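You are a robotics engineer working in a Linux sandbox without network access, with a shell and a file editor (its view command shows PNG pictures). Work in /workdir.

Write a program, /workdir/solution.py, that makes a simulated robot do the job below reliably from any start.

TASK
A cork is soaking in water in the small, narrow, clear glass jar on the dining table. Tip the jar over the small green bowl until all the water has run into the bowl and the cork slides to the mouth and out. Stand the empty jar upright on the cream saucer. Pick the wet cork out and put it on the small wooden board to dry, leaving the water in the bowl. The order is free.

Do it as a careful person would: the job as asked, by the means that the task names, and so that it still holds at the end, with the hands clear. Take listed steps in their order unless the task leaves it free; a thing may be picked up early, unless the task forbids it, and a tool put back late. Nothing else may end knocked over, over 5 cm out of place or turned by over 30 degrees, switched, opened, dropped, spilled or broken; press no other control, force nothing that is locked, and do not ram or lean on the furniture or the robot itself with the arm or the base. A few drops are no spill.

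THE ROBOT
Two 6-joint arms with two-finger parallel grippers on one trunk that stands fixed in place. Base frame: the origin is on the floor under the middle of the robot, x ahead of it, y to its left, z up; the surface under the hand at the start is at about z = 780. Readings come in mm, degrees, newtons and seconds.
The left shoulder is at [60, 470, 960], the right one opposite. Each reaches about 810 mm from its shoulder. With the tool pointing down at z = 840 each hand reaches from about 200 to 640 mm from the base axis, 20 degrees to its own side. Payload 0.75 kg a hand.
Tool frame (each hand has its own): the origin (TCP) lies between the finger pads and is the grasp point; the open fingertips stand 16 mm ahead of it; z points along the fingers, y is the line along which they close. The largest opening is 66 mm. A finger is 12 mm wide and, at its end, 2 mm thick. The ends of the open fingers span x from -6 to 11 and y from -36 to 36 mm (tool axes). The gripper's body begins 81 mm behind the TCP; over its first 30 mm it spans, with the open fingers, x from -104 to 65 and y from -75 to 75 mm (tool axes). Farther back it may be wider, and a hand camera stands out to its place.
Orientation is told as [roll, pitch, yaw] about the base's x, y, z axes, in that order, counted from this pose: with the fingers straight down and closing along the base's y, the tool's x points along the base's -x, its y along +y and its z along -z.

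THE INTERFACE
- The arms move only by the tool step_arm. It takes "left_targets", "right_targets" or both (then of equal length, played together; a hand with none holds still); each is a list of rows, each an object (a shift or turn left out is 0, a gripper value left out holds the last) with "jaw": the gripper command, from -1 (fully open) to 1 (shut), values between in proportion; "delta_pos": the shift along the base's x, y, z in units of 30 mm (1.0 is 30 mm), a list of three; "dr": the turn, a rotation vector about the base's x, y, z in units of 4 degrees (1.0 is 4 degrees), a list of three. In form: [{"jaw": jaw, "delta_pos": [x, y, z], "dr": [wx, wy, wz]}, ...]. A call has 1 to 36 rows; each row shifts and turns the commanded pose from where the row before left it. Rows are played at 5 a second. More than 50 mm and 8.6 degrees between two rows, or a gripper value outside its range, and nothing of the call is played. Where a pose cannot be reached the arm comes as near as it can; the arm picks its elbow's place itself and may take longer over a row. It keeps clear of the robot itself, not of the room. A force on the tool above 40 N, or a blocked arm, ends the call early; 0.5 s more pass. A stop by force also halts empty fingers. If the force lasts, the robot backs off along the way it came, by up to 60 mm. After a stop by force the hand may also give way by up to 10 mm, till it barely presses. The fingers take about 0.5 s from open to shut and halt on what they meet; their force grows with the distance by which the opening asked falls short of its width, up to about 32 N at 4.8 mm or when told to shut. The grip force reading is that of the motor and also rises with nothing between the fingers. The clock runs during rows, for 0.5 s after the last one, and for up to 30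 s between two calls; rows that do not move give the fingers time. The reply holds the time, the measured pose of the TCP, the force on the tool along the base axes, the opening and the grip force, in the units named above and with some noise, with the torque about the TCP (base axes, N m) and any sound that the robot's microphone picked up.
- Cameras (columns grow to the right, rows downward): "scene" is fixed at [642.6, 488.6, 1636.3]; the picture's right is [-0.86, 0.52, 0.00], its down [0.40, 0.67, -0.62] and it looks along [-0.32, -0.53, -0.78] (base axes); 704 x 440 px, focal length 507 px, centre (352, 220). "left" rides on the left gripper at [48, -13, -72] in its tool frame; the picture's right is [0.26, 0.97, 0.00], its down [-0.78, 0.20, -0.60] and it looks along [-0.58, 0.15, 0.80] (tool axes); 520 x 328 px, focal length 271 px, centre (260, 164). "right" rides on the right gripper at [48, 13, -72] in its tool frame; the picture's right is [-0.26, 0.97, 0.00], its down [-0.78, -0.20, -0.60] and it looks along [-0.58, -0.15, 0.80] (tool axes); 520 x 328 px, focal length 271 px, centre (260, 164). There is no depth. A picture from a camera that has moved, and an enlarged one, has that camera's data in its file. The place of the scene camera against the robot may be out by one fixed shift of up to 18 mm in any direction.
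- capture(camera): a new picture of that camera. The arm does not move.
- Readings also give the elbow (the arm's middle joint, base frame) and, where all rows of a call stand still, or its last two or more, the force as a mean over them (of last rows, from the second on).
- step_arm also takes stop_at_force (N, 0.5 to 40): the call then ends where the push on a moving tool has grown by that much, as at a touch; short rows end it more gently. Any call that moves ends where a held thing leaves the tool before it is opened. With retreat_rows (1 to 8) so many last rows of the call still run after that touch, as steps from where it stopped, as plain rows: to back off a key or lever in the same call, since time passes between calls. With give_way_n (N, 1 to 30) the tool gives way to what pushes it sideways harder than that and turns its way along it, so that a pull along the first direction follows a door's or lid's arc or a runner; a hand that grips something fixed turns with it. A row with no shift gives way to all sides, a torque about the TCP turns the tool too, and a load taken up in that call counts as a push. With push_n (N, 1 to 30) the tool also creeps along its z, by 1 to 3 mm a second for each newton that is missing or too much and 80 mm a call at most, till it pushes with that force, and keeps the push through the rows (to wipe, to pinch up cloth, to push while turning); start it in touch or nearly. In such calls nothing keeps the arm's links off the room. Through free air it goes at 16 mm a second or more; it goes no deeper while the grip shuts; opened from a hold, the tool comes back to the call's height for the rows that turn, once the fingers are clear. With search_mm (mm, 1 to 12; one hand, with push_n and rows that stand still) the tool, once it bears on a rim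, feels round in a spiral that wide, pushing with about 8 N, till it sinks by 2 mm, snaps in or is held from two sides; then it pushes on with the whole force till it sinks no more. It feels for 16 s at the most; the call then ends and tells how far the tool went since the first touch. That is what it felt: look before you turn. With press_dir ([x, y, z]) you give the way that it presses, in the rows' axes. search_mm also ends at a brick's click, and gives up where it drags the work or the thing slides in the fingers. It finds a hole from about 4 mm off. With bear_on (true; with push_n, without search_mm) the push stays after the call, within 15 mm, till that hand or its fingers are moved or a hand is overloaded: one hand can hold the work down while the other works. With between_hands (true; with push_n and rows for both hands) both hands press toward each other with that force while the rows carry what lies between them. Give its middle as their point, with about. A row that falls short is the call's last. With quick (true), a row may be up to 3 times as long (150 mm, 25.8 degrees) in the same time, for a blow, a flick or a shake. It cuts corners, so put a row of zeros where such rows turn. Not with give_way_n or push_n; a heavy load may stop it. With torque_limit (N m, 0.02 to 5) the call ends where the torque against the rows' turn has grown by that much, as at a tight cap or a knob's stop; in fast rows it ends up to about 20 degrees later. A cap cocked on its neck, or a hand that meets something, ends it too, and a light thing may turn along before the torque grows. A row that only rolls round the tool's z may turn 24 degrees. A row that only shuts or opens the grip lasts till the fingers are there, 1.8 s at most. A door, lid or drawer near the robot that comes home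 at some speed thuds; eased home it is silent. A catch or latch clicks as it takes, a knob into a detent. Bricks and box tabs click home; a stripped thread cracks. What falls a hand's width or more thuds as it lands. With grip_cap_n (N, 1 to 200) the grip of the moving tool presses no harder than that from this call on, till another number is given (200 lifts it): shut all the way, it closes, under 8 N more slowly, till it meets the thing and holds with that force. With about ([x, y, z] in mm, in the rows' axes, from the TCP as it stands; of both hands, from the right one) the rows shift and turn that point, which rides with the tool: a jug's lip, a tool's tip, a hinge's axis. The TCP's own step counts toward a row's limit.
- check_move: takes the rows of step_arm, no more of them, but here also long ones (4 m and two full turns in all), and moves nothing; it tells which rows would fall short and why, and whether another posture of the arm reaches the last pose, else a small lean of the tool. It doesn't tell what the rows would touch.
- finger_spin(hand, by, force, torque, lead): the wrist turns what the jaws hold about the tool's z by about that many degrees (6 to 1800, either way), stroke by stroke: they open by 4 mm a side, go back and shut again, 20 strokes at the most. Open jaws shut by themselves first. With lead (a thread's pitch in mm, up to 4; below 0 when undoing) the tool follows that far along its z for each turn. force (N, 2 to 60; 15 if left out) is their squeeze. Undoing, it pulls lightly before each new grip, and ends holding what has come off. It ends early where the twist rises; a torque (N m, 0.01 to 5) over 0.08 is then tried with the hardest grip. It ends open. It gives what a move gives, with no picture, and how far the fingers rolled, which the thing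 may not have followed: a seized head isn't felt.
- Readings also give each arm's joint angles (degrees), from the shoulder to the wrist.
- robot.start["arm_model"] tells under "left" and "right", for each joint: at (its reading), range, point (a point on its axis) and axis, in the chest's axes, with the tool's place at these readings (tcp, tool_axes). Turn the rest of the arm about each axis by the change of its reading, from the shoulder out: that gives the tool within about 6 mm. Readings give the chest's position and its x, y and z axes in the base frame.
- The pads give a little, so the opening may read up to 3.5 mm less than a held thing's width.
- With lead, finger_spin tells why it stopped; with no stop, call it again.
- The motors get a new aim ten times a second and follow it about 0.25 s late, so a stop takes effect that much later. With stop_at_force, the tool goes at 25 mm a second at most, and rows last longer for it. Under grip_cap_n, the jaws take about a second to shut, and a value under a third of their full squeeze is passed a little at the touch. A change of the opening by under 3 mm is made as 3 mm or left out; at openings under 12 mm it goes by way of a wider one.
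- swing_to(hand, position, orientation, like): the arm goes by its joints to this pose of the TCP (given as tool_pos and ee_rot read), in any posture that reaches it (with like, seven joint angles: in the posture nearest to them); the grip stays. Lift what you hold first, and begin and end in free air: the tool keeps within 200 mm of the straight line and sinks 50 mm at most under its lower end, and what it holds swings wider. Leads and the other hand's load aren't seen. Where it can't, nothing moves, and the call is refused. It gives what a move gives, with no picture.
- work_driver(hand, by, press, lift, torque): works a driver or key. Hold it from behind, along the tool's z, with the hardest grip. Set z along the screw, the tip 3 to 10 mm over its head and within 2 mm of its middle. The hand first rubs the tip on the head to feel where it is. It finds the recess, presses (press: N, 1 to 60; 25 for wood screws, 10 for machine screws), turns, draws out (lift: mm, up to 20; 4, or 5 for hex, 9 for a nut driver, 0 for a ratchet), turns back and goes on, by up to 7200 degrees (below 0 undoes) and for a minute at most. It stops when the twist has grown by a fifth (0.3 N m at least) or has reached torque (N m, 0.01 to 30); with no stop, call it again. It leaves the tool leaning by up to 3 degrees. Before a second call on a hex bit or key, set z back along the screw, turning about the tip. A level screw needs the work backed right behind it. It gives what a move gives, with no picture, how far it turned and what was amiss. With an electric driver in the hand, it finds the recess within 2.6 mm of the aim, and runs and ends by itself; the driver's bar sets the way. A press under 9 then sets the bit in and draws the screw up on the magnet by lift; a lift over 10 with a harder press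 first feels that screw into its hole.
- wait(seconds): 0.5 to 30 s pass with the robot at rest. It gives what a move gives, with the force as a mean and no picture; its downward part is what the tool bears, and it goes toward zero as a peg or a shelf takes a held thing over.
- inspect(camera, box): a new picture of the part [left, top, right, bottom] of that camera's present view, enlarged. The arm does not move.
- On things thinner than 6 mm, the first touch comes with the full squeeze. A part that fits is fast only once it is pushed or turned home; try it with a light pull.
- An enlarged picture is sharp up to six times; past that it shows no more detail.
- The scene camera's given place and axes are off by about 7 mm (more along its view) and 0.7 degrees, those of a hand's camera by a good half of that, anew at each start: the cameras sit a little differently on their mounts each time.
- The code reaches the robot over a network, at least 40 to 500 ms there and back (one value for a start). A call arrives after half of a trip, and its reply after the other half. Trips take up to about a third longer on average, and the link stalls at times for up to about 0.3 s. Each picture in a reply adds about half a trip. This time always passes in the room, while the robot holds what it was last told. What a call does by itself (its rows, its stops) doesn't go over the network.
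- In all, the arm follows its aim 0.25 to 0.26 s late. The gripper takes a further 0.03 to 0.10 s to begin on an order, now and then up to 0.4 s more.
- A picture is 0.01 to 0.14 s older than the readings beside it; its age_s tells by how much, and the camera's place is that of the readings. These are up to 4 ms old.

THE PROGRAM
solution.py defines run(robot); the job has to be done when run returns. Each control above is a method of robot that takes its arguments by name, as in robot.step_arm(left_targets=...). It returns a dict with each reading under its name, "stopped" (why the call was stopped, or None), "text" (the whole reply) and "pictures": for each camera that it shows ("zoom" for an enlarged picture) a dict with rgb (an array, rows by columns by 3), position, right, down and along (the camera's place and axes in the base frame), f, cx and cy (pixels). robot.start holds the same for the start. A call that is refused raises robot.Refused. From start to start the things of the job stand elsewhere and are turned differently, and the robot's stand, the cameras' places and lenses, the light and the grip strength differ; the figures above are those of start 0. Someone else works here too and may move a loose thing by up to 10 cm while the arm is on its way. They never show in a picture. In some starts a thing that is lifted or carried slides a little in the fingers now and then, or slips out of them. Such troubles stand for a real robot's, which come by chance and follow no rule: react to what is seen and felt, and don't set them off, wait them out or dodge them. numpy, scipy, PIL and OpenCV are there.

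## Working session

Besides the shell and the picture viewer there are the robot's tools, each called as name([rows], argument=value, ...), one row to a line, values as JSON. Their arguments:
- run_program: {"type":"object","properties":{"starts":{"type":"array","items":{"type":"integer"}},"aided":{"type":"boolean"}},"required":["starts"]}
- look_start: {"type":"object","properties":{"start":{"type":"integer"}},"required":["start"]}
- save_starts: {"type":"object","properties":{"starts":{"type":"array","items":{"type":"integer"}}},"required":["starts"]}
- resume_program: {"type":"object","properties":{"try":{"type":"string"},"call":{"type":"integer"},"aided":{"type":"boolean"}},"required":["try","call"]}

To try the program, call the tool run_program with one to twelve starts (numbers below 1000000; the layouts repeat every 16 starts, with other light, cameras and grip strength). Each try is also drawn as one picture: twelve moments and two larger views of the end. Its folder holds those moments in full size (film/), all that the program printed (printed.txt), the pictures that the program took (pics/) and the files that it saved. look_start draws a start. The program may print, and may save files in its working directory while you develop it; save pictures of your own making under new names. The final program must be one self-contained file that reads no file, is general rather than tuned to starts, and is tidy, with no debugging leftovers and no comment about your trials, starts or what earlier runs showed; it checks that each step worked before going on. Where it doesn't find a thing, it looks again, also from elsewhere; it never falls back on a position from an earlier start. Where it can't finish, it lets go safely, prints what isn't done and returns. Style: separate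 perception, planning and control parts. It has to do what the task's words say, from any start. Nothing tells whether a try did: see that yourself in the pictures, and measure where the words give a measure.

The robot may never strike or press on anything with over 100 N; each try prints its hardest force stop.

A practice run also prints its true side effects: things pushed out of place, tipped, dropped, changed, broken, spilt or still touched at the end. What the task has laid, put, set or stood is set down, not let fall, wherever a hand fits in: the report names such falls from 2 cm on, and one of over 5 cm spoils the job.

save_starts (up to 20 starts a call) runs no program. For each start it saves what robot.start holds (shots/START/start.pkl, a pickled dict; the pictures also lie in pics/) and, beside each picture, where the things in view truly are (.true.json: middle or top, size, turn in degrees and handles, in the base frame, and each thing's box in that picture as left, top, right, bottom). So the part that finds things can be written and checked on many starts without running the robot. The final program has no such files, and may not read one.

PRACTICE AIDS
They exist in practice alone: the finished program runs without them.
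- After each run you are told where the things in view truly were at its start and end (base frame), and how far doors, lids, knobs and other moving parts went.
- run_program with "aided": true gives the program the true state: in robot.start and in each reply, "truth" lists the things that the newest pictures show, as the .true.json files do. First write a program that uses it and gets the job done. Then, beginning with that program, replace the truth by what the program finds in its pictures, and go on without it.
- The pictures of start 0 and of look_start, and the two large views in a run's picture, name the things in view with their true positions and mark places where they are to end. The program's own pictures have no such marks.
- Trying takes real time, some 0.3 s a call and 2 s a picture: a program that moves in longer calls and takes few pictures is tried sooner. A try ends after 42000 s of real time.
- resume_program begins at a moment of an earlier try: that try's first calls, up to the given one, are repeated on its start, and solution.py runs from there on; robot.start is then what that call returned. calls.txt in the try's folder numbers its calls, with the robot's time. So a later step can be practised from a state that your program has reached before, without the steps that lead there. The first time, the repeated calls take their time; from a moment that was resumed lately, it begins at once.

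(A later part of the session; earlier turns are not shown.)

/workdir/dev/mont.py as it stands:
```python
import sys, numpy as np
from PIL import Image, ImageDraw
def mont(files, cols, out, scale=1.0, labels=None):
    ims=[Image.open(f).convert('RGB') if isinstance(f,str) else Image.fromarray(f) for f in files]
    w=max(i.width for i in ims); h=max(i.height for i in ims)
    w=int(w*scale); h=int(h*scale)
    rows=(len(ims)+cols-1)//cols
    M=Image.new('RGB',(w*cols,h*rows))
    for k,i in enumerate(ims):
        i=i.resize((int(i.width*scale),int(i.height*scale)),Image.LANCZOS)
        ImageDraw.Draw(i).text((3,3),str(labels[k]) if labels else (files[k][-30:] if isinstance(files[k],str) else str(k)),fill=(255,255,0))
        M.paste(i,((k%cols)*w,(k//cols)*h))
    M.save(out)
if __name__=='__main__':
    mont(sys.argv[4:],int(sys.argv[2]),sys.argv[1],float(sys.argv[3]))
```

```bash
cd /workdir; cat src/c_plan.py src/d_control.py
```

```text
# ======================================================================== planning

class Kinematics:
    """One six-joint arm in closed form. The bend is the sign of the wrist's pitch."""
    LEVEL = tool_axes(0, 0)

    def __init__(self, start, side):
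        model = start["arm_model"][side]
        point = np.array(model["point"])
        upper_arm, outward = point[3] - point[1], level(heading_of(model["tcp"] - point[1]))
        self.shoulder = point[1] + start["chest position"]
        self.upper = np.linalg.norm(upper_arm)
        self.fore = np.linalg.norm(point[5] - point[3])
        self.hand = np.linalg.norm(model["tcp"] - point[5])
        self.crank = np.degrees(np.arctan2(upper_arm @ outward, upper_arm[2])) - model["at"][1]
        self.mirror = -np.sign(model["axis"][0][2])
        self.signs = np.array([-self.mirror, 1, 1, -self.mirror, 1, -self.mirror])
        self.limits = np.delete(model["range"], 2, axis=0)

    def bearing(self, place):
        return heading_of(place - self.shoulder)

    def wrist(self, position, axes):
        return position - self.hand * axes[:, 2] - self.shoulder

    def spare_reach(self, position, axes):
        return self.upper + self.fore - np.linalg.norm(self.wrist(position, axes))

    def joints(self, position, axes, bend):
        """The joint angles for a pose, or for the nearest one when it is too far."""
        wrist = self.wrist(position, axes)
        span = np.linalg.norm(wrist)
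        yaw, chord = heading_of(wrist), np.degrees(np.arccos(wrist[2] / span))
        at_shoulder, at_wrist = (np.degrees(np.arccos(np.clip((a * a + span ** 2 - b * b) / (2 * a * span), -1, 1)))
                                 for a, b in ((self.upper, self.fore), (self.fore, self.upper)))
        rest = turn("ZY", [yaw, chord + at_wrist - 90]).T @ axes @ self.LEVEL.T
        wrist_angles = np.degrees([np.arctan2(bend * rest[1, 0], -bend * rest[2, 0]),
                                   bend * np.arccos(np.clip(rest[0, 0], -1, 1)),
                                   np.arctan2(bend * rest[0, 1], bend * rest[0, 2])])
        arm_angles = [yaw, chord - at_shoulder - self.crank, at_shoulder + at_wrist + self.crank]
        return np.r_[arm_angles, wrist_angles] * self.signs

    def pose(self, joints):
        q = joints * self.signs
        upper, fore = turn("ZY", [q[0], q[1] + self.crank - 90]), turn("ZY", [q[0], q[1] + q[2] - 90])
        axes = fore @ turn("XYX", q[3:]) @ self.LEVEL
        return self.shoulder + self.upper * upper[:, 0] + self.fore * fore[:, 0] + self.hand * axes[:, 2], axes

    def slack(self, position, axes, bend):
        """How far a pose is from joint limits, a straight wrist and a stretched elbow; below 0 is out of reach."""
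        joints = self.joints(position, axes, bend)
        return min((joints - self.limits[:, 0]).min(), (self.limits[:, 1] - joints).min(),
                   abs(joints[4]) - 5, (self.spare_reach(position, axes) - 3) / 3)

    def paced(self, postures, slowness=1):
        """Postures for the rows after the first. A nearly straight elbow reads its friction as force: go slowly."""
        rows = []
        for before, after in zip(postures, postures[1:]):
            elbow_step = max(1.5, (min(before[2], after[2]) - self.crank) / 10)
            count = slowness * (1 + int(max(abs(after[2] - before[2]) / elbow_step, abs(after - before).max() / 12)))
            rows.extend(np.linspace(before, after, count + 1)[1:])
        return rows


JAR_BEND, CORK_BEND = -1, 1
JAR_DIP, JAR_GRIP_HEIGHT = 35.0, 65.0
SWERVES = (20, 25, 30, 15, 35, 12, 40, 50)
STAND_OFF, STAND_OFF_HEIGHT = 132.0, 55.0
CORK_OPENING = 40.0
FINGERTIP = 16.0
EASY_SPARE_REACH, EASY_SLACK, CLEARANCE = 32.0, 9.0, 18.0

GRIPPER_BODY = np.vstack([lattice([-25, 25], np.linspace(-75, 75, 7), [-81, -111]),
                          lattice([-95, -60], [-24, 0, 24], [-81]), lattice([-104], [-24, 0, 24], [-102, -111]),
                          lattice([45, 65], [-30, 0, 30], [-66, -81, -111])])
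JAR_IN_HAND = tool_axes(0, JAR_DIP, 180)


def held_jar(radius=JAR_RADIUS, low=0.0, high=JAR_HEIGHT):
    """Points on the gripped jar, in tool axes."""
    return (rings([(radius, z) for z in np.linspace(low, high, 5)], 16) - JAR_GRIP_HEIGHT * UP) @ JAR_IN_HAND


def hand_points(opening):
    """Points on the fingers' backs and the gripper's body, in tool axes."""
    fingers = [lattice(np.interp(z, [-57, FINGERTIP], [24, 6]) * np.array([-1, 1]),
                       (opening / 2 + np.interp(z, [-57, FINGERTIP], [29, 2])) * np.array([-1, 1]), [z])
               for z in np.linspace(FINGERTIP, -57, 6)]
    return np.vstack(fingers + [GRIPPER_BODY])


def headroom(points, things):
    """The least height of the points over the table and the things with their berths."""
    ground = np.full(len(points), TABLE_Z)
    for thing in things:
        outside = apart(points, thing.place) - thing.radius - thing.shape.berth
        ground = np.maximum(ground, np.interp(outside, [0, 25], [max(thing.place[2], TABLE_Z) + thing.height, TABLE_Z]))
    return (points[:, 2] - ground).min()


def drawn_in(kin, position, axes, most):
    """The position, brought nearer to the shoulder till the elbow is well bent."""
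    back = np.clip(EASY_SPARE_REACH - kin.spare_reach(position, axes), 0, most)
    return position - back * level(heading_of(kin.wrist(position, axes)))


def straight(start, end, speed):
    """Poses, one for each row, that ease along a straight line. The speed is in mm for a row."""
    shift, twist = end[0] - start[0], turn_between(start[1], end[1])
    count = int(np.ceil(max(np.linalg.norm(shift), 5 * np.linalg.norm(twist), 1.0) / speed))
    shares = np.sin(np.arange(1, count + 1) / count * np.pi / 2) ** 2
    return [(start[0] + part * shift, turn_by(part * twist) @ start[1]) for part in shares]


def route(kin, start, end, points, things, speed):
    """A straight way if the points (tool axes) keep clear of the things on it, else one up, across and down."""
    line = straight(start, end, 8.0)
    lack = max(CLEARANCE - headroom(points @ axes.T + position, things) for position, axes in line)
    raised = [(drawn_in(kin, position + lack * UP, axes, 10.0), axes) for position, axes in (start, end)]
    stops = [start, *raised, end] if lack > 3 else [start, end]
    return [pose for first, second in zip(stops, stops[1:]) for pose in straight(first, second, speed)]


def jar_axes(kin, place, swerve, dip=JAR_DIP, roll=0.0):
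    """The side grip, camera uppermost. The swerve from the shoulder's bearing keeps the wrist bent."""
    return tool_axes(kin.bearing(place) + swerve, dip, 180 + roll)


def upright_jar_pose(kin, foot, height, things):
    """The hand's pose that much over its grip on a jar standing at the foot."""
    position = foot + JAR_GRIP_HEIGHT * UP

    def merit(swerve):
        axes = jar_axes(kin, foot, swerve)
        slack = min(kin.slack(position + lift * UP, axes, JAR_BEND) for lift in (0, 100))
        return min(slack, headroom(hand_points(FULL_OPENING) @ axes.T + position, things) - 5, EASY_SLACK)

    axes = jar_axes(kin, foot, max(SWERVES, key=merit))
    return drawn_in(kin, position + height * UP, axes, max(0.0, height - 60)), axes


def pour_pose(kin, scene, swerve, roll, last_dip):
    """The lowest safe pose at that roll. The jar starts beside the bowl; its lip moves to the middle as it tips."""
    bowl, dip = scene[BOWL], np.interp(roll, [60, 175], [JAR_DIP, last_dip])
    axes = jar_axes(kin, bowl.place, swerve, dip, roll)
    jar_up = axes @ JAR_IN_HAND[2]
    tilt = np.arccos(min(1.0, jar_up[2]))
    flow = level(heading_of(jar_axes(kin, bowl.place, swerve, dip, max(roll, 60)) @ JAR_IN_HAND[2]))
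    lip = (JAR_HEIGHT - JAR_GRIP_HEIGHT) * jar_up + JAR_RADIUS * (flow * np.cos(tilt) - UP * np.sin(tilt))
    beside = bowl.place - STAND_OFF * level(heading_of(axes[:, 2]) - 50)
    over = drawn_in(kin, bowl.place - 4 * flow - lip + 90 * UP, axes, 12.0)
    position = at_height(beside + (over - beside) * ramp(np.degrees(tilt), 10, 68),
                         TABLE_Z + JAR_GRIP_HEIGHT + STAND_OFF_HEIGHT)
    points = np.vstack([hand_points(2 * JAR_RADIUS), held_jar()]) @ axes.T + position
    return position + max(0.0, CLEARANCE + 4 - headroom(points, scene)) * UP, axes


def pour_path(kin, scene, last_dip):
    """Poses, one for each row, that turn the jar mouth down: slowly while the water runs."""
    def merit(swerve):
        poses = [pour_pose(kin, scene, swerve, roll, last_dip) for roll in np.linspace(0, 175, 12)]
        slack = min(kin.slack(*pose, JAR_BEND) for pose in poses)
        return slack > 0, min(slack, EASY_SLACK) - max(position[2] for position, _ in poses) // 10

    swerve = max(SWERVES, key=merit)
    if not merit(swerve)[0]:
        raise Trouble("the bowl is out of reach for pouring")
    rolls = np.r_[np.arange(0, 70, 5), np.arange(70, 130, 3), np.linspace(130, 175, 10)]
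    return [pour_pose(kin, scene, swerve, roll, last_dip) for roll in rolls]


def steep_axes(kin, place, heading):
    """Fingers down with the tool's x against the heading, tilted away from the shoulder as the reach needs."""
    for tilt in range(0, 45, 3):
        axes = turn_by(level(kin.bearing(place) - 90) * tilt) @ tool_axes(heading, 90)
        if min(kin.slack(place + lift * UP, axes, CORK_BEND) for lift in (0, 130)) > EASY_SLACK:
            break
    return axes


def overhead_pose(kin, place, height, axes=None):
    """A pose that much over the place, drawn back so that the fingers do not hide it."""
    axes = steep_axes(kin, place, kin.bearing(place)) if axes is None else axes
    position = place + height * UP + level(heading_of(axes[:, 0])) * 0.4 * max(0.0, height - 60)
    return drawn_in(kin, position, axes, max(0.0, height - 100)), axes


def cork_axes(kin, cork, heading):
    """The fingers close across a lying cork; of its two ends, the one nearer to the heading is taken."""
    if cork.radius > CORK_LENGTH / 2 - 3:
        heading += (cork.yaw - heading + 90) % 180 - 90
    return steep_axes(kin, cork.place, heading)


def cork_grip_point(cork, axes, bowl):
    """A point under the cork's top; in the bowl, shifted inward as far as the inner finger can spare."""
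    point = cork.place + np.interp(cork.height, [22, 36, 39], [11, 20, 27]) * UP
    if cork.shape is not CORK_IN_BOWL:
        return point
    along, across = (level(heading_of(axes[:, k])) for k in (0, 1))
    inward, play = bowl.place - point, CORK_OPENING / 2 - CORK_RADIUS - 5
    return point + across * np.clip(inward @ across / 4, -play, play) + along * np.clip(inward @ along / 4, -4, 4)


# ======================================================================== control

JOINT_PLAY = np.array([0.07, 1.0, 0.36, 0.0, 0.0, 0.0])


class Arm:
    """One arm with its gripper and camera.

    Each joint is aimed past its goal: by its play in the way it is going, to overcome friction,
    and by a trim that is learned from where the last free move ended.
    """

    def __init__(self, robot, side):
        self.robot, self.side = robot, side
        self.kin = Kinematics(robot.start, side)
        self.read(robot.start)
        self.aim = self.goal = self.pose
        self.way, self.trim = np.zeros(6), np.zeros(6)
        self.jaw = -1.0
        self.held_width = self.load = self.taken_at = self.last_held_at = None
        self.camera = HandCamera(robot.start["pictures"][side], self.position, self.axes, self.opening)

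    @property
    def pose(self):
        return self.position, self.axes

    @property
    def joints(self):
        return self.kin.joints(*self.pose, self.bend)

    @property
    def holding(self):
        return self.held_width is not None

    def read(self, reply):
        self.position = np.array(reply[f"{self.side}_tool_pos"], float)
        self.axes = turn("xyz", reply[f"{self.side}_ee_rot"]) @ FINGERS_DOWN
        self.opening = reply[f"{self.side}_gripper_width"]
        self.bend = 1 if reply[f"{self.side}_joint angles"][5] >= 0 else -1

    def view(self):
        return self.camera.view(self.robot.capture(camera=self.side)["pictures"][self.side], self.opening)

    # ---------------------------------------------------------------- moving

    def rows_along(self, postures):
        rows, passed = [], self.joints
        for joints in postures:
            moving = np.abs(joints - passed) > 0.1
            self.way = np.where(moving, np.sign(joints - passed), self.way)
            passed = np.where(moving, joints, passed)
            aim = self.kin.pose(joints + self.trim + self.way * JOINT_PLAY)
            shift, twist = aim[0] - self.aim[0], turn_between(self.aim[1], aim[1])
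            count = 1 + int(max(np.linalg.norm(shift) / 49, np.linalg.norm(twist) / 8.5))
            rows += [{"jaw": self.jaw, "delta_pos": list(shift / count / 30), "dr": list(twist / count / 4)}] * count
            self.aim = aim
        return rows + [{"jaw": self.jaw}]

    def play(self, rows, **options):
        """Tells whether all the rows were played."""
        for first in range(0, len(rows), 36):
            reply = self.robot.step_arm(**{f"{self.side}_targets": rows[first:first + 36]}, **options)
            self.read(reply)
            if reply["stopped"]:
                self.aim = self.pose
                self.read(self.robot.step_arm(**{f"{self.side}_targets": [{"jaw": self.jaw}] * 5}))
            if self.holding:
                self.last_held_at = self.position
                if self.opening < self.held_width - 6:
                    self.held_width = None
                    raise Trouble(f"the {self.side} hand lost its hold")
            if reply["stopped"]:
                return False
        return True

    def follow(self, poses, in_free_air=True):
        """Tells whether the arm got through. In free air a stop is put down to friction, and it goes on slowly."""
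        if min(self.kin.slack(*pose, self.bend) for pose in poses) < -1:
            raise Trouble(f"the {self.side} arm cannot reach that far")
        postures = [self.kin.joints(*pose, self.bend) for pose in poses]
        self.goal = poses[-1]
        for slowness in (1, 2, 3) if in_free_air else (1,):
            if self.play(self.rows_along(self.kin.paced([self.joints] + postures, slowness))):
                self.trim += np.clip(postures[-1] - self.joints, -2, 2) * in_free_air
                return True
            postures = postures[np.linalg.norm(np.array(postures) - self.joints, axis=1).argmin():]
        if in_free_air:
            raise Trouble(f"the {self.side} arm is blocked")
        return False

    def move(self, position, axes, speed=28.0):
        self.follow(straight(self.pose, (position, axes), speed))

    def rise(self, z):
        if self.position[2] < z - 8:
            self.move(drawn_in(self.kin, at_height(self.position, z), self.axes, 10.0), self.axes, 16.0)

    def travel(self, position, axes, bend, things):
        """Go to a pose clear of the things, by way of the joints if the wrist has to bend the other way."""
        if bend != self.bend:
            self.rise(TABLE_Z + 240)
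            self.swing(at_height(position, max(position[2], TABLE_Z + 240)), axes, bend)
        self.rise(position[2] - 50)
        if np.linalg.norm(position - self.position) + angle_between(self.axes, axes) > 12:
            points = np.vstack([hand_points(self.opening)] + [self.load] * self.holding)
            self.follow(route(self.kin, self.pose, (position, axes), points, things, 16.0 if self.holding else 28.0))

    def swing(self, position, axes, bend):
        joints, before = self.kin.joints(position, axes, bend), self.joints
        angles = Rotation.from_matrix(axes @ FINGERS_DOWN).as_euler("xyz", degrees=True)
        try:
            reply = self.robot.swing_to(hand=self.side, position=list(position), orientation=list(angles),
                                        like=list(np.insert(joints, 2, 0.0)))
        except self.robot.Refused as refusal:
            raise Trouble(f"the {self.side} arm cannot swing there") from refusal
        self.read(reply)
        if reply["stopped"] or self.bend != bend:
            self.aim = self.pose
            raise Trouble(f"the {self.side} arm did not finish its swing")
        self.aim = self.goal = position, axes
        self.way = np.sign(joints - before)
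        self.trim = joints - self.joints - self.way * JOINT_PLAY

    def descend(self, position, axes):
        """Line up over the goal, then go straight down."""
        for _ in range(3):
            if apart(position, self.position) < 2.5 and angle_between(self.axes, axes) < 3:
                break
            self.move(at_height(position, max(position[2], self.position[2] - 3)), axes)
        if not self.follow(straight(self.pose, (position, axes), 9.0), in_free_air=False):
            raise Trouble(f"the {self.side} hand met something on its way down")

    def touch_down(self, lowest_z):
        """Sink in short steps till the hand no longer follows. Tells whether it touched."""
        position, axes = self.goal
        least_lag = 5.0
        while True:
            lag = self.position[2] - position[2]
            least_lag = min(least_lag, lag)
            if lag > least_lag + 3.0 or position[2] < lowest_z + 0.5:
                return lag > least_lag + 3.0
            above, position = position, at_height(position, max(position[2] - 4, lowest_z))
            if not self.follow([((above + position) / 2, axes), (position, axes)], in_free_air=False):
                return True

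    # ---------------------------------------------------------------- the gripper

    def open(self, opening=FULL_OPENING):
        self.held_width, jaw = None, 1 - 2 * opening / FULL_OPENING
        if jaw != self.jaw:
            self.jaw = jaw
            self.play([{"jaw": jaw}] * 3)

    def grip(self, thing, width, force):
        """Shut the fingers on a thing of that width."""
        self.jaw = 1.0
        self.play([{"jaw": self.jaw}] * 3, grip_cap_n=force)
        if not width - 8 < self.opening < width + 4:
            raise Trouble(f"the {self.side} hand missed its grip")
        self.held_width, self.taken_at = self.opening, self.pose
        self.load = (thing.points() - self.position) @ self.axes

    def let_go(self, opening):
        """Open if shut, and draw the fingers out backward and up."""
        if self.jaw == 1.0:
            self.open(opening)
        if self.position[2] < TABLE_Z + 120:
            self.move(self.position - 45 * self.axes[:, 2] + 15 * UP, self.axes, 12.0)
        self.rise(TABLE_Z + 170)

    def set_down(self, position, axes, opening):
        """Lower what is held till it rests, which should be near that pose, and let go."""
        self.descend(position + 18 * UP, axes)
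        if not self.touch_down(position[2] - 25):
            raise Trouble(f"nothing was felt under the {self.side} hand")
        self.let_go(opening)
```

```bash
cd /workdir; cat src/e_job.py; cat dev/z_log.py
```

```text
# ======================================================================== the job

LOOKOUT_HEIGHT = 200.0
LAST_DIPS = (6.0, -5.0, -12.0)


class Hand:
    """What both hands' steps share. Each step looks before it acts, checks the outcome and can be begun again."""
    bend = opening = rest_height = None

    def __init__(self, robot, side, scene):
        self.robot, self.arm, self.scene = robot, Arm(robot, side), scene

    def pose_over(self, place, height):
        raise NotImplementedError

    def go(self, position, axes):
        self.arm.travel(position, axes, self.bend, self.scene)

    def lookouts(self, shape, near, height):
        """Places and heights to look from: over the place, where the scene camera points to, then all around."""
        yield near, height
        if height < LOOKOUT_HEIGHT - 30:
            yield near, LOOKOUT_HEIGHT
        if shape in self.scene.things:
            seen = self.scene.survey(self.robot.capture(camera="scene")["pictures"]["scene"], shape)
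            if seen.sure:
                yield seen.place, LOOKOUT_HEIGHT
        for radius in (90, 220):
            for heading in range(0, 360, 60):
                place = near + radius * level(heading)
                if place[0] > TABLE_EDGE_X:
                    yield place, LOOKOUT_HEIGHT

    def seek(self, shape, near, first_height):
        for place, height in self.lookouts(shape, near, first_height):
            pose = self.pose_over(place, height)
            if self.arm.kin.slack(*pose, self.bend) > 0:
                self.go(*pose)
                seen = find(self.arm.view(), shape, place, MOVED_AT_MOST)
                if seen.sure and self.scene.has_room_for(seen):
                    return seen
        raise Trouble(f"the {shape.name} was not found")

    def approach(self, shape, near, heights):
        """Come down over a thing, looking at each height, and start over if it has moved."""
        for _ in range(4):
            seen = self.seek(shape, at_height(near, TABLE_Z), heights[0])
            for height in heights[1:]:
                self.arm.move(*self.pose_over(seen.place, height))
                closer = find(self.arm.view(), shape, seen.place, MOVED_AT_MOST)
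                if not closer.sure or apart(closer.place, seen.place) > 25:
                    near = closer.place if closer.sure else seen.place
                    break
                seen = closer
            else:
                return seen
        raise Trouble(f"the {shape.name} could not be kept in sight")

    def visit(self, shape, heights):
        """Approach the bowl, the saucer or the board, and note where it is."""
        self.scene.note(self.approach(shape, self.scene[shape].place, heights))
        return self.scene[shape]

    def clear(self):
        """Put back whatever the hand still holds, and take the hand out of the way."""
        arm = self.arm
        if arm.holding:
            position, axes = arm.taken_at
            self.go(position + 90 * UP, axes)
            arm.set_down(position, axes, self.opening)
        arm.let_go(self.opening)
        rest = at_height(arm.kin.shoulder + 440 * level(-12 * arm.kin.mirror), TABLE_Z)
        self.go(*self.pose_over(rest, self.rest_height))


class JarHand(Hand):
    bend, opening, rest_height = JAR_BEND, FULL_OPENING, 200.0

    def __init__(self, robot, side, scene):
        super().__init__(robot, side, scene)
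        self.pours = 0

    def pose_over(self, place, height):
        return upright_jar_pose(self.arm.kin, place, height, self.scene)

    def hold_jar(self):
        arm = self.arm
        if not arm.holding:
            arm.let_go(self.opening)
            near = arm.last_held_at
            if near is None:
                near = (self.visit(BOWL, (150,)).place + self.scene[SAUCER].place) / 2
            on_saucer = apart(near, self.scene[SAUCER].place) < SAUCER_RADIUS
            jar = self.approach(JAR_ON_SAUCER if on_saucer else JAR, near, (180, 105, 60))
            arm.descend(*self.pose_over(jar.place, 0))
            arm.grip(jar, 2 * JAR_RADIUS, 30)
        arm.rise(arm.taken_at[0][2] + 30)
        arm.view()

    def face_bowl(self, last_dip):
        """Bring the jar beside the bowl, see that the bowl is where it was, and give the path for the pour."""
        for _ in range(4):
            before = self.scene[BOWL].place
            self.go(*pour_path(self.arm.kin, self.scene, last_dip)[0])
            bowl = find(self.arm.view(), BOWL, before, MOVED_AT_MOST)
            if not bowl.sure:
                self.visit(BOWL, (120,))
            else:
                self.scene.note(bowl)
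            if apart(self.scene[BOWL].place, before) < 20:
                return pour_path(self.arm.kin, self.scene, last_dip)
        raise Trouble("the bowl could not be kept in sight")

    def cork_in_jar(self):
        """Look through the jar with the saucer behind it."""
        self.visit(SAUCER, (50,))
        view = self.arm.view()
        return share(view, cork_field, held_jar(JAR_RADIUS - 5, 5, 40) @ self.arm.axes.T + view.pivot) > 0.15

    def empty_jar(self):
        self.hold_jar()
        while not self.pours or self.cork_in_jar():
            if self.pours == len(LAST_DIPS):
                raise Trouble("the cork does not leave the jar")
            path = self.face_bowl(LAST_DIPS[self.pours])
            self.go(*path[0])
            self.arm.follow(path + path[-1:] * 9)
            self.pours += 1
            self.arm.follow([(position + 6 * UP, axes) for position, axes in path[:14:-2] + path[14::-1]])
            self.arm.view()

    def stand_jar(self):
        self.hold_jar()
        floor = self.visit(SAUCER, (50, 45)).place + SAUCER_FLOOR * UP
        self.arm.set_down(*self.pose_over(floor, 0), self.opening)
        jar = find(self.arm.view(), JAR_ON_SAUCER, floor, 40)
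        if not jar.sure or apart(jar.place, floor) > 25:
            raise Trouble("the jar is not seen standing in the middle of the saucer")
        self.scene.note(jar)


class CorkHand(Hand):
    bend, opening, rest_height = CORK_BEND, CORK_OPENING, 260.0

    def __init__(self, robot, side, scene):
        super().__init__(robot, side, scene)
        self.cork = None

    def pose_over(self, place, height):
        """A held cork keeps the orientation in which it lay."""
        return overhead_pose(self.arm.kin, place, height, self.arm.taken_at[1] if self.arm.holding else None)

    def cork_in_bowl(self):
        floor = self.visit(BOWL, (190, 125)).place + BOWL_FLOOR * UP
        return find(self.arm.view(), CORK_IN_BOWL, floor, 50)

    def cork_on_board(self):
        top = self.visit(BOARD, (190,)).place + BOARD_HEIGHT * UP
        return find(self.arm.view(), CORK_ON_BOARD, top, 70)

    def locate_cork(self):
        """In the bowl, else on the board, else on the cloth around where it was lost."""
        on_board, in_bowl = self.cork_on_board(), self.cork_in_bowl()
        if in_bowl.sure or on_board.sure:
            return in_bowl if in_bowl.sure else on_board
        near = self.arm.last_held_at if self.cork else self.scene[BOWL].place
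        return self.seek(CORK_ON_CLOTH, at_height(near, TABLE_Z), LOOKOUT_HEIGHT)

    def take(self, cork):
        arm = self.arm
        axes = cork_axes(arm.kin, cork, arm.kin.bearing(cork.place))
        for height in (80, 33):
            arm.move(*overhead_pose(arm.kin, cork.place, cork.height + height, axes))
            shape = cork.shape if height > 50 else replace(cork.shape, bodies=(cork.body,))
            closer = find(arm.view(), shape, cork.place, 40)
            if not closer.sure or apart(closer.place, cork.place) > 25:
                raise Trouble("the cork could not be kept in sight")
            cork = replace(closer, shape=cork.shape)
            axes = cork_axes(arm.kin, cork, heading_of(-axes[:, 0]))
            arm.open(self.opening)
        self.cork = cork
        point = cork_grip_point(cork, axes, self.scene[BOWL])
        arm.descend(point + 16 * UP, axes)
        if arm.touch_down(point[2]):
            arm.follow([(at_height(point, arm.position[2]), axes)], in_free_air=False)
        arm.grip(cork, 2 * CORK_RADIUS, 15)

    def board_top(self):
        """Bring the cork over the board, and see that the board is still there."""
        top = self.scene[BOARD].place + BOARD_HEIGHT * UP
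        self.go(*self.pose_over(top, 80))
        if share(self.arm.view(), plank_field, top + rings([(50, 0)])) > 0.6:
            return top
        return self.visit(BOARD, (LOOKOUT_HEIGHT,)).place + BOARD_HEIGHT * UP

    def dry_cork(self):
        arm = self.arm
        if not arm.holding:
            arm.let_go(self.opening)
            arm.open()
            self.take(self.locate_cork())
        arm.rise(TABLE_Z + 105)
        position, axes = arm.taken_at
        arm.set_down(self.board_top() + (position[2] - self.cork.place[2]) * UP, axes, self.opening)
        arm.open()
        if not self.cork_on_board().sure:
            raise Trouble("the cork is not seen on the board")


def attempt(step, tries):
    """Tells whether the step worked in that many tries."""
    for _ in range(tries):
        try:
            step()
            return True
        except Trouble as trouble:
            print(f"Trouble: {trouble}.")
    return False


def run(robot):
    scene = Scene(robot.start["pictures"]["scene"])
    left, right = JarHand(robot, "left", scene), CorkHand(robot, "right", scene)
    attempt(right.clear, 2)
    done = {"pour the water and the cork into the bowl": attempt(left.empty_jar, 7),
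            "stand the jar on the saucer": attempt(left.stand_jar, 5),
            "clear the left hand": attempt(left.clear, 2),
            "put the cork on the board": left.pours > 0 and attempt(right.dry_cork, 7),
            "clear the right hand": attempt(right.clear, 2)}
    for step, worked in done.items():
        print(f"{'Done' if worked else 'NOT DONE'}: {step}.")


# ---------------- development logging
import pickle, time, traceback
np.set_printoptions(suppress=True, linewidth=220, precision=1)
LOG = []
_print = print
LINES = []
def print(*a):
    line = ' '.join(str(x) for x in a); LINES.append(line)
    if line.startswith(('Trouble', 'NOT DONE', 'Traceback')): _print('#%d' % PX.n, line)
_run, _find, _follow, _share, _view = run, find, Arm.follow, share, Arm.view
class Proxy:
    def __init__(s, robot): s.r = robot; s.start = robot.start; s.Refused = robot.Refused; s.n = 0; s.clock = 0
    def __getattr__(s, name):
        def call(**kw):
            r = getattr(s.r, name)(**kw); s.n += 1; s.clock = r.get('clock', s.clock)
            LOG.append(('call', s.n, name, kw, {k: v for k, v in r.items() if k != 'pictures'}))
            extra = [l for l in r['text'].split('\n') if l and 'clock' in r and not l.startswith(('left_', 'right_', 'chest', 'clock', 'truth')) and 'allow a turn' not in l and 'stops so far' not in l]
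            if extra or r['stopped']: print('   TEXT', r['stopped'], extra)
            if 'truth' in r:
                for t in r['truth']:
                    if 'foot_top_z' in t:
                        now = (np.array(t['centre']), t.get('tilt')); old = TRUE.get(t['name'])
                        if old is None or np.linalg.norm(now[0] - old[0]) > 1.9 or abs(now[1] - old[1]) > 2:
                            if t['name'] in ('glass jar', 'cork', 'bowl', 'saucer', 'wooden board') or old: print('      true', t['name'], now[0], 'tilt', now[1], 'yaw', t['yaw'])
                            TRUE[t['name']] = now
            if name == 'step_arm' and len({tuple(x) for x in kw.get('left_targets', kw.get('right_targets'))}) == 1:
                side = 'left' if 'left_targets' in kw else 'right'; print('#%d jaw' % s.n, r[side + '_gripper_width'], r[side + '_grip_force'], r[side + '_tool_pos'])
            return r
        return call
TRUE = {}
def find(view, shape, near, radius, *a, **k):
    t = time.process_time(); s = _find(view, shape, near, radius, *a, **k); full = shape if any(v is shape for v in globals().values()) else [v for v in globals().values() if isinstance(v, Shape) and v.field is shape.field and v.name == shape.name][0]; bi = [i for i, b in enumerate(full.bodies) if b is s.body][0]
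    print('#%d   find %s %.2f' % (PX.n, shape.name, s.score), 'b%d' % bi, s.place, 'yaw %.0f' % s.yaw, 'lean', np.array(s.lean), 'moved', s.place - near, '%.2fs' % (time.process_time() - t))
    LOG.append(('find', PX.n, [n for n, v in globals().items() if v is full][0], pack(view) if view.pivot is None else None, (near, radius, a, k), (s.place, s.yaw, s.score, s.lean, bi)))
    return s
def pack(view): return dict(view.__dict__, rgb=view.rgb.astype(np.float16), free=np.packbits(view.free))
def share(view, field, points):
    x = _share(view, field, points); print('#%d   share %s %.3f' % (PX.n, field.__name__, x))
    LOG.append(('share', PX.n, field.__name__, points, x)); return x
def follow(s, poses, in_free_air=True):
    q0 = s.kin.joints(*s.pose, s.bend); trim = s.trim.copy(); way = s.way.copy()
    try: return _follow(s, poses, in_free_air)
    finally:
        q = s.kin.joints(*s.pose, s.bend); qd = s.kin.joints(*poses[-1], s.bend); r = [x for x in LOG if x[0] == 'call'][-1][4]
        LOG.append(('move', PX.n, s.side, q0, qd, q, s.kin.joints(*s.aim, s.bend), way, s.way.copy(), trim, in_free_air))
        print('#%d %s t=%.1f n=%d' % (PX.n, s.side[0], PX.clock, len(poses)), poses[-1][0], 'err', s.position - poses[-1][0], 'dq', q - qd, 'way', ''.join('-0+'[int(w) + 1] for w in s.way), 'F', r.get(s.side + '_wrist_force'), 'w', s.opening)
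def view(s):
    old = s.camera.shift; v = _view(s)
    if np.linalg.norm(s.camera.shift - old) > .5: print('      mount', s.side, s.camera.shift)
    LOG.append(('view', PX.n, s.side, pack(v), s.pose, s.opening, s.holding))
    return v
Arm.follow, Arm.view = follow, view
def run(robot):
    global PX
    PX = Proxy(robot); LOG.append(('start', robot.start))
    for t in robot.start.get('truth', []):
        if t['name'] in ('glass jar', 'cork', 'bowl', 'saucer', 'wooden board'): TRUE[t['name']] = (np.array(t['centre']), t['tilt']); print('      true', t['name'], t['centre'])
    try: _run(PX)
    except Exception: print(traceback.format_exc())
    finally: pickle.dump(LOG, open('log.pkl', 'wb')); open('log.txt', 'w').write('\n'.join(LINES) + '\n')
```

```bash
cd /workdir/dev; ls -la; cat common.py; cat replay.py; cat t_cork.py; cat mock.py; ls ../runs | tail -40
```

```text
total 192040
drwxr-xr-x 4 agent agent      4096 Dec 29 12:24 .
drwxr-xr-x 8 agent agent      4096 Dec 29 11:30 ..
-rw-r--r-- 1 agent agent      1658 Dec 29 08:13 an1.py
-rw-r--r-- 1 agent agent      1163 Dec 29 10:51 an_cork.py
-rw-r--r-- 1 agent agent       568 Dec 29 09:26 an_f2.py
-rw-r--r-- 1 agent agent      1129 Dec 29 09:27 an_f3.py
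-rw-r--r-- 1 agent agent       552 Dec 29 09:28 an_f4.py
-rw-r--r-- 1 agent agent       988 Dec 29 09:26 an_fric.py
-rw-r--r-- 1 agent agent      1031 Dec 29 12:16 an_touch.py
-rw-r--r-- 1 agent agent      1940 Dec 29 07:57 base.py
-rw-r--r-- 1 agent agent   5565612 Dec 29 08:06 big13.pkl
-rwxr-xr-x 1 agent agent       178 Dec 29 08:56 build.sh
-rw-r--r-- 1 agent agent      1525 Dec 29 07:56 camerr.py
-rw-r--r-- 1 agent agent      1306 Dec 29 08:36 col.py
-rw-r--r-- 1 agent agent      1448 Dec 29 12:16 common.py
-rw-r--r-- 1 agent agent 184101076 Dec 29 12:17 corks.pkl
-rw-r--r-- 1 agent agent      1711 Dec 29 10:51 evalf.py
-rw-r--r-- 1 agent agent      1534 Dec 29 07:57 ex1.py
-rw-r--r-- 1 agent agent      5154 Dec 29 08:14 ex2.py
-rw-r--r-- 1 agent agent       775 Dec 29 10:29 exp_grip.py
-rw-r--r-- 1 agent agent      2876 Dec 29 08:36 fing.py
-rw-r--r-- 1 agent agent      1177 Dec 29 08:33 flat.py
-rw-r--r-- 1 agent agent      4047 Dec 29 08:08 gt.py
-rw-r--r-- 1 agent agent       778 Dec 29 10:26 inhand.py
-rw-r--r-- 1 agent agent       748 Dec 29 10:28 inhand_pics.py
-rw-r--r-- 1 agent agent      3270 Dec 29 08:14 kin.py
-rw-r--r-- 1 agent agent   2073526 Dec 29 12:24 m0.png
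-rw-r--r-- 1 agent agent    919588 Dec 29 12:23 m1.png
-rw-r--r-- 1 agent agent   1631955 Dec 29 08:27 m2.png
-rw-r--r-- 1 agent agent   1917845 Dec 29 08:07 map.pkl
-rw-r--r-- 1 agent agent    155158 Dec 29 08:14 mapembed.py
-rw-r--r-- 1 agent agent       167 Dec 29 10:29 mkexp.py
-rw-r--r-- 1 agent agent       674 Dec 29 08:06 mkmap.py
-rw-r--r-- 1 agent agent      2249 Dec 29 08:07 mkmap2.py
-rw-r--r-- 1 agent agent      3508 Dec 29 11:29 mock.py
-rw-r--r-- 1 agent agent       781 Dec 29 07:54 mont.py
-rw-r--r-- 1 agent agent       664 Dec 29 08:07 reg0.py
-rw-r--r-- 1 agent agent       803 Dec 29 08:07 reg1.py
-rw-r--r-- 1 agent agent      1557 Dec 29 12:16 replay.py
-rw-r--r-- 1 agent agent     47470 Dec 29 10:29 solution_005.py
drwxr-xr-x 2 agent agent      4096 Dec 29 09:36 src_004
drwxr-xr-x 2 agent agent      4096 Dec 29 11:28 src_005b
-rw-r--r-- 1 agent agent       661 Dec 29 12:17 t_cf.py
-rw-r--r-- 1 agent agent       836 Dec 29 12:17 t_cf2.py
-rw-r--r-- 1 agent agent      1356 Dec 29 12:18 t_cf3.py
-rw-r--r-- 1 agent agent       733 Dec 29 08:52 t_core.py
-rw-r--r-- 1 agent agent       993 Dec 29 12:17 t_cork.py
-rw-r--r-- 1 agent agent      1548 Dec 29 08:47 t_fine.py
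-rw-r--r-- 1 agent agent       503 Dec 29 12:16 t_held.py
-rw-r--r-- 1 agent agent       441 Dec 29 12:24 t_held2.py
-rw-r--r-- 1 agent agent      1262 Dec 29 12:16 t_js.py
-rw-r--r-- 1 agent agent      1593 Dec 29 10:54 t_mount.py
-rw-r--r-- 1 agent agent       765 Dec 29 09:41 t_obs.py
-rw-r--r-- 1 agent agent      1474 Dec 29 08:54 t_plan.py
-rw-r--r-- 1 agent agent      1245 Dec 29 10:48 t_plan2.py
-rw-r--r-- 1 agent agent      1641 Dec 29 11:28 t_plan3.py
-rw-r--r-- 1 agent agent      1600 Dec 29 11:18 t_scene.py
-rw-r--r-- 1 agent agent       737 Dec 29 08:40 t_start.py
-rw-r--r-- 1 agent agent      1185 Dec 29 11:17 t_wb.py
-rw-r--r-- 1 agent agent      4414 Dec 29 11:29 z_log.py
import sys,pickle,json,time,glob,os; sys.path.insert(0,'/workdir/dev')
import gt
from mont import mont
import types
S=types.ModuleType('S'); sys.modules['S']=S
exec(compile(''.join(open(f).read() for f in sorted(glob.glob('/workdir/src/*.py'))),'S.py','exec'),S.__dict__)
from S import *
np.set_printoptions(suppress=True,linewidth=220,precision=1)
NAMES={'jar':'glass jar','bowl':'bowl','saucer':'saucer','board':'wooden board','cork':'cork'}
def hand_view(pic,start,side,opening=66,shift=None):
    v0=View.of(start['pictures'][side]); A0=gt.rot_of(start[side+'_ee_rot']); v=View.of(pic)
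    M=v.axes.T@v0.axes; axes=M@A0; v.pivot=v.position+M@(start[side+'_tool_pos']-v0.position); sc=None
    if shift is None: shift,sc=mount_shift(v,axes,opening)
    v.position=v.position+axes@shift; v.free=without_fingers(v,axes,opening)
    return v,axes,shift,sc
def draw(v,sights,k=1):
    im=np.clip(v.rgb,0,255).astype(np.uint8); im[~v.free]=im[~v.free]//2+np.array([0,0,60],np.uint8)
    if k!=1: im=cv2.resize(im,None,fx=k,fy=k,interpolation=cv2.INTER_CUBIC)
    for s in sights:
        l=v.leaned(s.lean); u=(l.project(outline(l,s.points(),40)[0])+.5)*k-.5
        for p in u: cv2.circle(im,tuple(np.clip(p*8,-1e5,1e5).astype(int)),6,(255,0,255) if s.score>=s.shape.least_score else (0,255,255),-1,cv2.LINE_AA,3)
        cv2.putText(im,'%s %.2f'%(s.shape.name,s.score),tuple(np.clip(u.min(0),10,1500).astype(int)),0,.4,(255,255,255))
    return im
"""replay logged finds with the present perception code: replay.py filter[+] run..."""
from common import *
import S as M
def unpack(v):
    v=dict(v); h,w=v['rgb'].shape[:2]; v['rgb']=v['rgb'].astype(np.float32); v['free']=np.unpackbits(v['free'])[:h*w].reshape(h,w)>0; return View(**v)
def events(d):
    LOG=pickle.load(open(f'/workdir/runs/{d}/log.pkl','rb')); T={t['name']:t for t in LOG[0][1].get('truth',[])}; last=None
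    for x in LOG:
        if x[0]=='call':
            for t in x[4].get('truth',[]): T[t['name']]=t
        if x[0]=='view': last=x
        yield x,last,dict(T)
def finds(d):
    for x,last,T in events(d):
        if x[0]=='find': yield x[1],x[2],unpack(x[3] or last[3]),x[4],x[5],T
def sight(name,place,yaw,score,lean,body=0):
    sh=getattr(M,name); return Sighting(sh,sh.bodies[min(body,len(sh.bodies)-1)],place,yaw,score,lean)
def show(ims,lab,cols=4,out='m0.png'):
    mont(ims,cols,'/workdir/dev/'+out,min(1800/cols/ims[0].shape[1],1500/ims[0].shape[0]/((len(ims)+cols-1)//cols)),lab)
if __name__=='__main__':
    ims=[];lab=[]; redo=sys.argv[1].endswith('+'); want=sys.argv[1].strip('+').split(',')
    for d in sys.argv[2:]:
        for n,name,v,(near,radius,a,k),(place,yaw,score,lean,*rest),T in finds(d):
            if name not in want or v.pivot is None: continue
            s=sight(name,place,yaw,score,lean,*rest)
            if redo: s=find(v,s.shape,near,radius); print(d,n,name,'%.2f -> %.2f'%(score,s.score),s.place-place,s.lean)
            ims.append(draw(v,[s])); lab.append(f'{d} #{n}')
    show(ims,lab)
from replay import *
ims=[];lab=[]; redo=sys.argv[1].endswith('+'); want=sys.argv[1].strip('+').split(',')
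for d in sys.argv[2:]:
    out=[]
    for n,name,v,(near,radius,a,k),(place,yaw,score,lean,*rest),T in finds(d):
        if name not in want: continue
        s=sight(name,place,yaw,score,lean,*rest)
        if redo: s=find(v,s.shape,near,radius)
        bi=[i for i,b in enumerate(s.shape.bodies) if b is s.body][0]
        out.append('#%d %.2f>%.2f b%d y%3.0f d%.0f'%(n,score,s.score,bi,s.yaw%360,apart(s.place,place)))
        v.rgb=(np.clip(v.rgb,0,255)/255)**.7*255
        im=draw(v,[s],2); c=(v.project(s.place+12*UP)*2).astype(int); h=int(max(60,80*v.scale(s.place))); im=np.pad(im,((400,400),(400,400),(0,0)))
        ims.append(cv2.resize(im[c[1]+400-h:c[1]+400+h,c[0]+400-h:c[0]+400+h],(200,200),interpolation=cv2.INTER_AREA)); lab.append(f'{d[:3]}_{d[9:]} #{n} b{bi} {s.score:.2f} t{T["cork"]["tilt"]}')
    print(d,'tilt',T['cork']['tilt'],' | '.join(out))
show(ims,lab,9)
"""kinematic mock: friction joints, perception replaced by truth"""
from common import *
import S as M
class Mock:
    class Refused(Exception): pass
    def __init__(s,n):
        s.start=pickle.load(open(f'/workdir/shots/{n}/start.pkl','rb')); TT=json.load(open(f'/workdir/shots/{n}/pics/000_scene.true.json'))['things']
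        T={t['name']:at_height(t['centre'],781) for t in TT}; s.T={k:T[v] for k,v in NAMES.items() if v in T}; s.T['cork']=s.T['bowl']+[8,5,5]; s.T['bread bowl']=s.T['jar']+[334,-94,0]; s.yaw=37.*n
        s.k={a:Kinematics(s.start,a) for a in('left','right')}; s.aim={a:(np.array(s.start[a+'_tool_pos']),gt.rot_of(s.start[a+'_ee_rot'])) for a in s.k}
        s.q={a:s.k[a].joints(*s.aim[a],1) for a in s.k}; s.w={a:65.9 for a in s.k}; s.clock=0; s.calls=0; s.pics=0; s.floor={'left':-1e9,'right':-1e9}; s.poured=0; s.shares=[.5,0.]
    def reply(s):
        r={'stopped':None,'text':'','clock':s.clock}
        for a in s.k:
            p,R=s.k[a].pose(s.q[a]); fl=s.floor_at(a,p); p[2]=max(p[2],fl)
            r[a+'_tool_pos']=p; r[a+'_ee_rot']=Rotation.from_matrix(R@FINGERS_DOWN).as_euler('xyz',degrees=True); r[a+'_gripper_width']=s.w[a]; r[a+'_joint angles']=np.insert(s.q[a],2,0); r[a+'_grip_force']=0; r[a+'_wrist_force']=np.zeros(3)
        return r
    def floor_at(s,a,p):
        if a=='left': return (851 if apart(p,s.T['saucer'])<40 else 846) if s.w[a]<50 else 0
        return 820 if apart(p,s.T['board'])<70 else 803
    def step_arm(s,left_targets=None,right_targets=None,**k):
        a='left' if left_targets else 'right'; rows=left_targets or right_targets; assert 1<=len(rows)<=36; json.dumps(rows); s.calls+=1
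        for r in rows:
            d=np.array(r.get('delta_pos',[0,0,0]))*30.; w=np.array(r.get('dr',[0,0,0]))*4.; assert np.linalg.norm(d)<=50 and np.linalg.norm(w)<=8.6 and -1<=r['jaw']<=1
            s.aim[a]=(s.aim[a][0]+d,turn_by(w)@s.aim[a][1]); qc=s.k[a].joints(*s.aim[a],np.sign(s.q[a][4]))+[0,1.3,.4,0,0,0]; h=np.array([.1,1.1,.4,.1,.1,.1]); s.q[a]=np.clip(s.q[a],qc-h,qc+h)
            s.w[a]=(1-r['jaw'])*33 if r['jaw']<1 else 47 if a=='left' else 21; s.clock+=.2
        s.clock+=.7; return s.reply()
    def swing_to(s,hand,position,orientation,like):
        json.dumps([position,orientation,like]); s.aim[hand]=(np.array(position),gt.rot_of(orientation)); s.q[hand]=s.k[hand].joints(*s.aim[hand],np.sign(like[5]))+[0,1,0,0,0,0]; s.clock+=3.4; s.calls+=1; return s.reply()
    def wait(s,seconds): s.clock+=seconds; return s.reply()
    def capture(s,camera): s.pics+=1; s.clock+=.15; return {'pictures':{camera:s.start['pictures'][camera]},'text':'','stopped':None}
def fake(view,shape,near,radius,lean=(0,0),**k):
    p=R.T[shape.name]
    if shape.name=='cork' and apart(near,R.T['board'])<80: p=R.T['board']+20*UP
    if shape.name=='jar' and apart(near,R.T['saucer'])<20: p=R.T['saucer']+5*UP
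    return Sighting(shape,shape.bodies[0],p+np.random.randn(3)*1,R.yaw,.9 if apart(p,near)<=radius else .1,np.zeros(2))
M.find=fake; M.share=lambda v,f,p:1. if f is plank_field else 0.; M.mount_shift=lambda *a:np.zeros(3)
if len(sys.argv)>1:
    exec(open('/workdir/dev/z_log.py').read().replace("pickle.dump(LOG, open('log.pkl', 'wb')); open('log.txt', 'w').write","_print"),M.__dict__)
for n in ([int(sys.argv[1])] if len(sys.argv)>1 else range(16)):
    R=Mock(n); M.print=M.print if len(sys.argv)>1 else lambda *a:None if a[0].startswith('Done') else print(*a); M.run(R); print(n,'clock %.0f calls %d pics %d'%(R.clock,R.calls,R.pics))
002_start13
003_start0
004_start1
004_start13
004_start8
005_start16
005_start18
005_start19
005_start21
005_start23
005_start24
005_start25
005_start27
005_start28
005_start29
005_start30
005_start31
006_start19
007_start30
010_start17
010_start18
010_start19
010_start20
010_start22
010_start23
010_start24
010_start25
010_start26
010_start28
010_start29
010_start30
```

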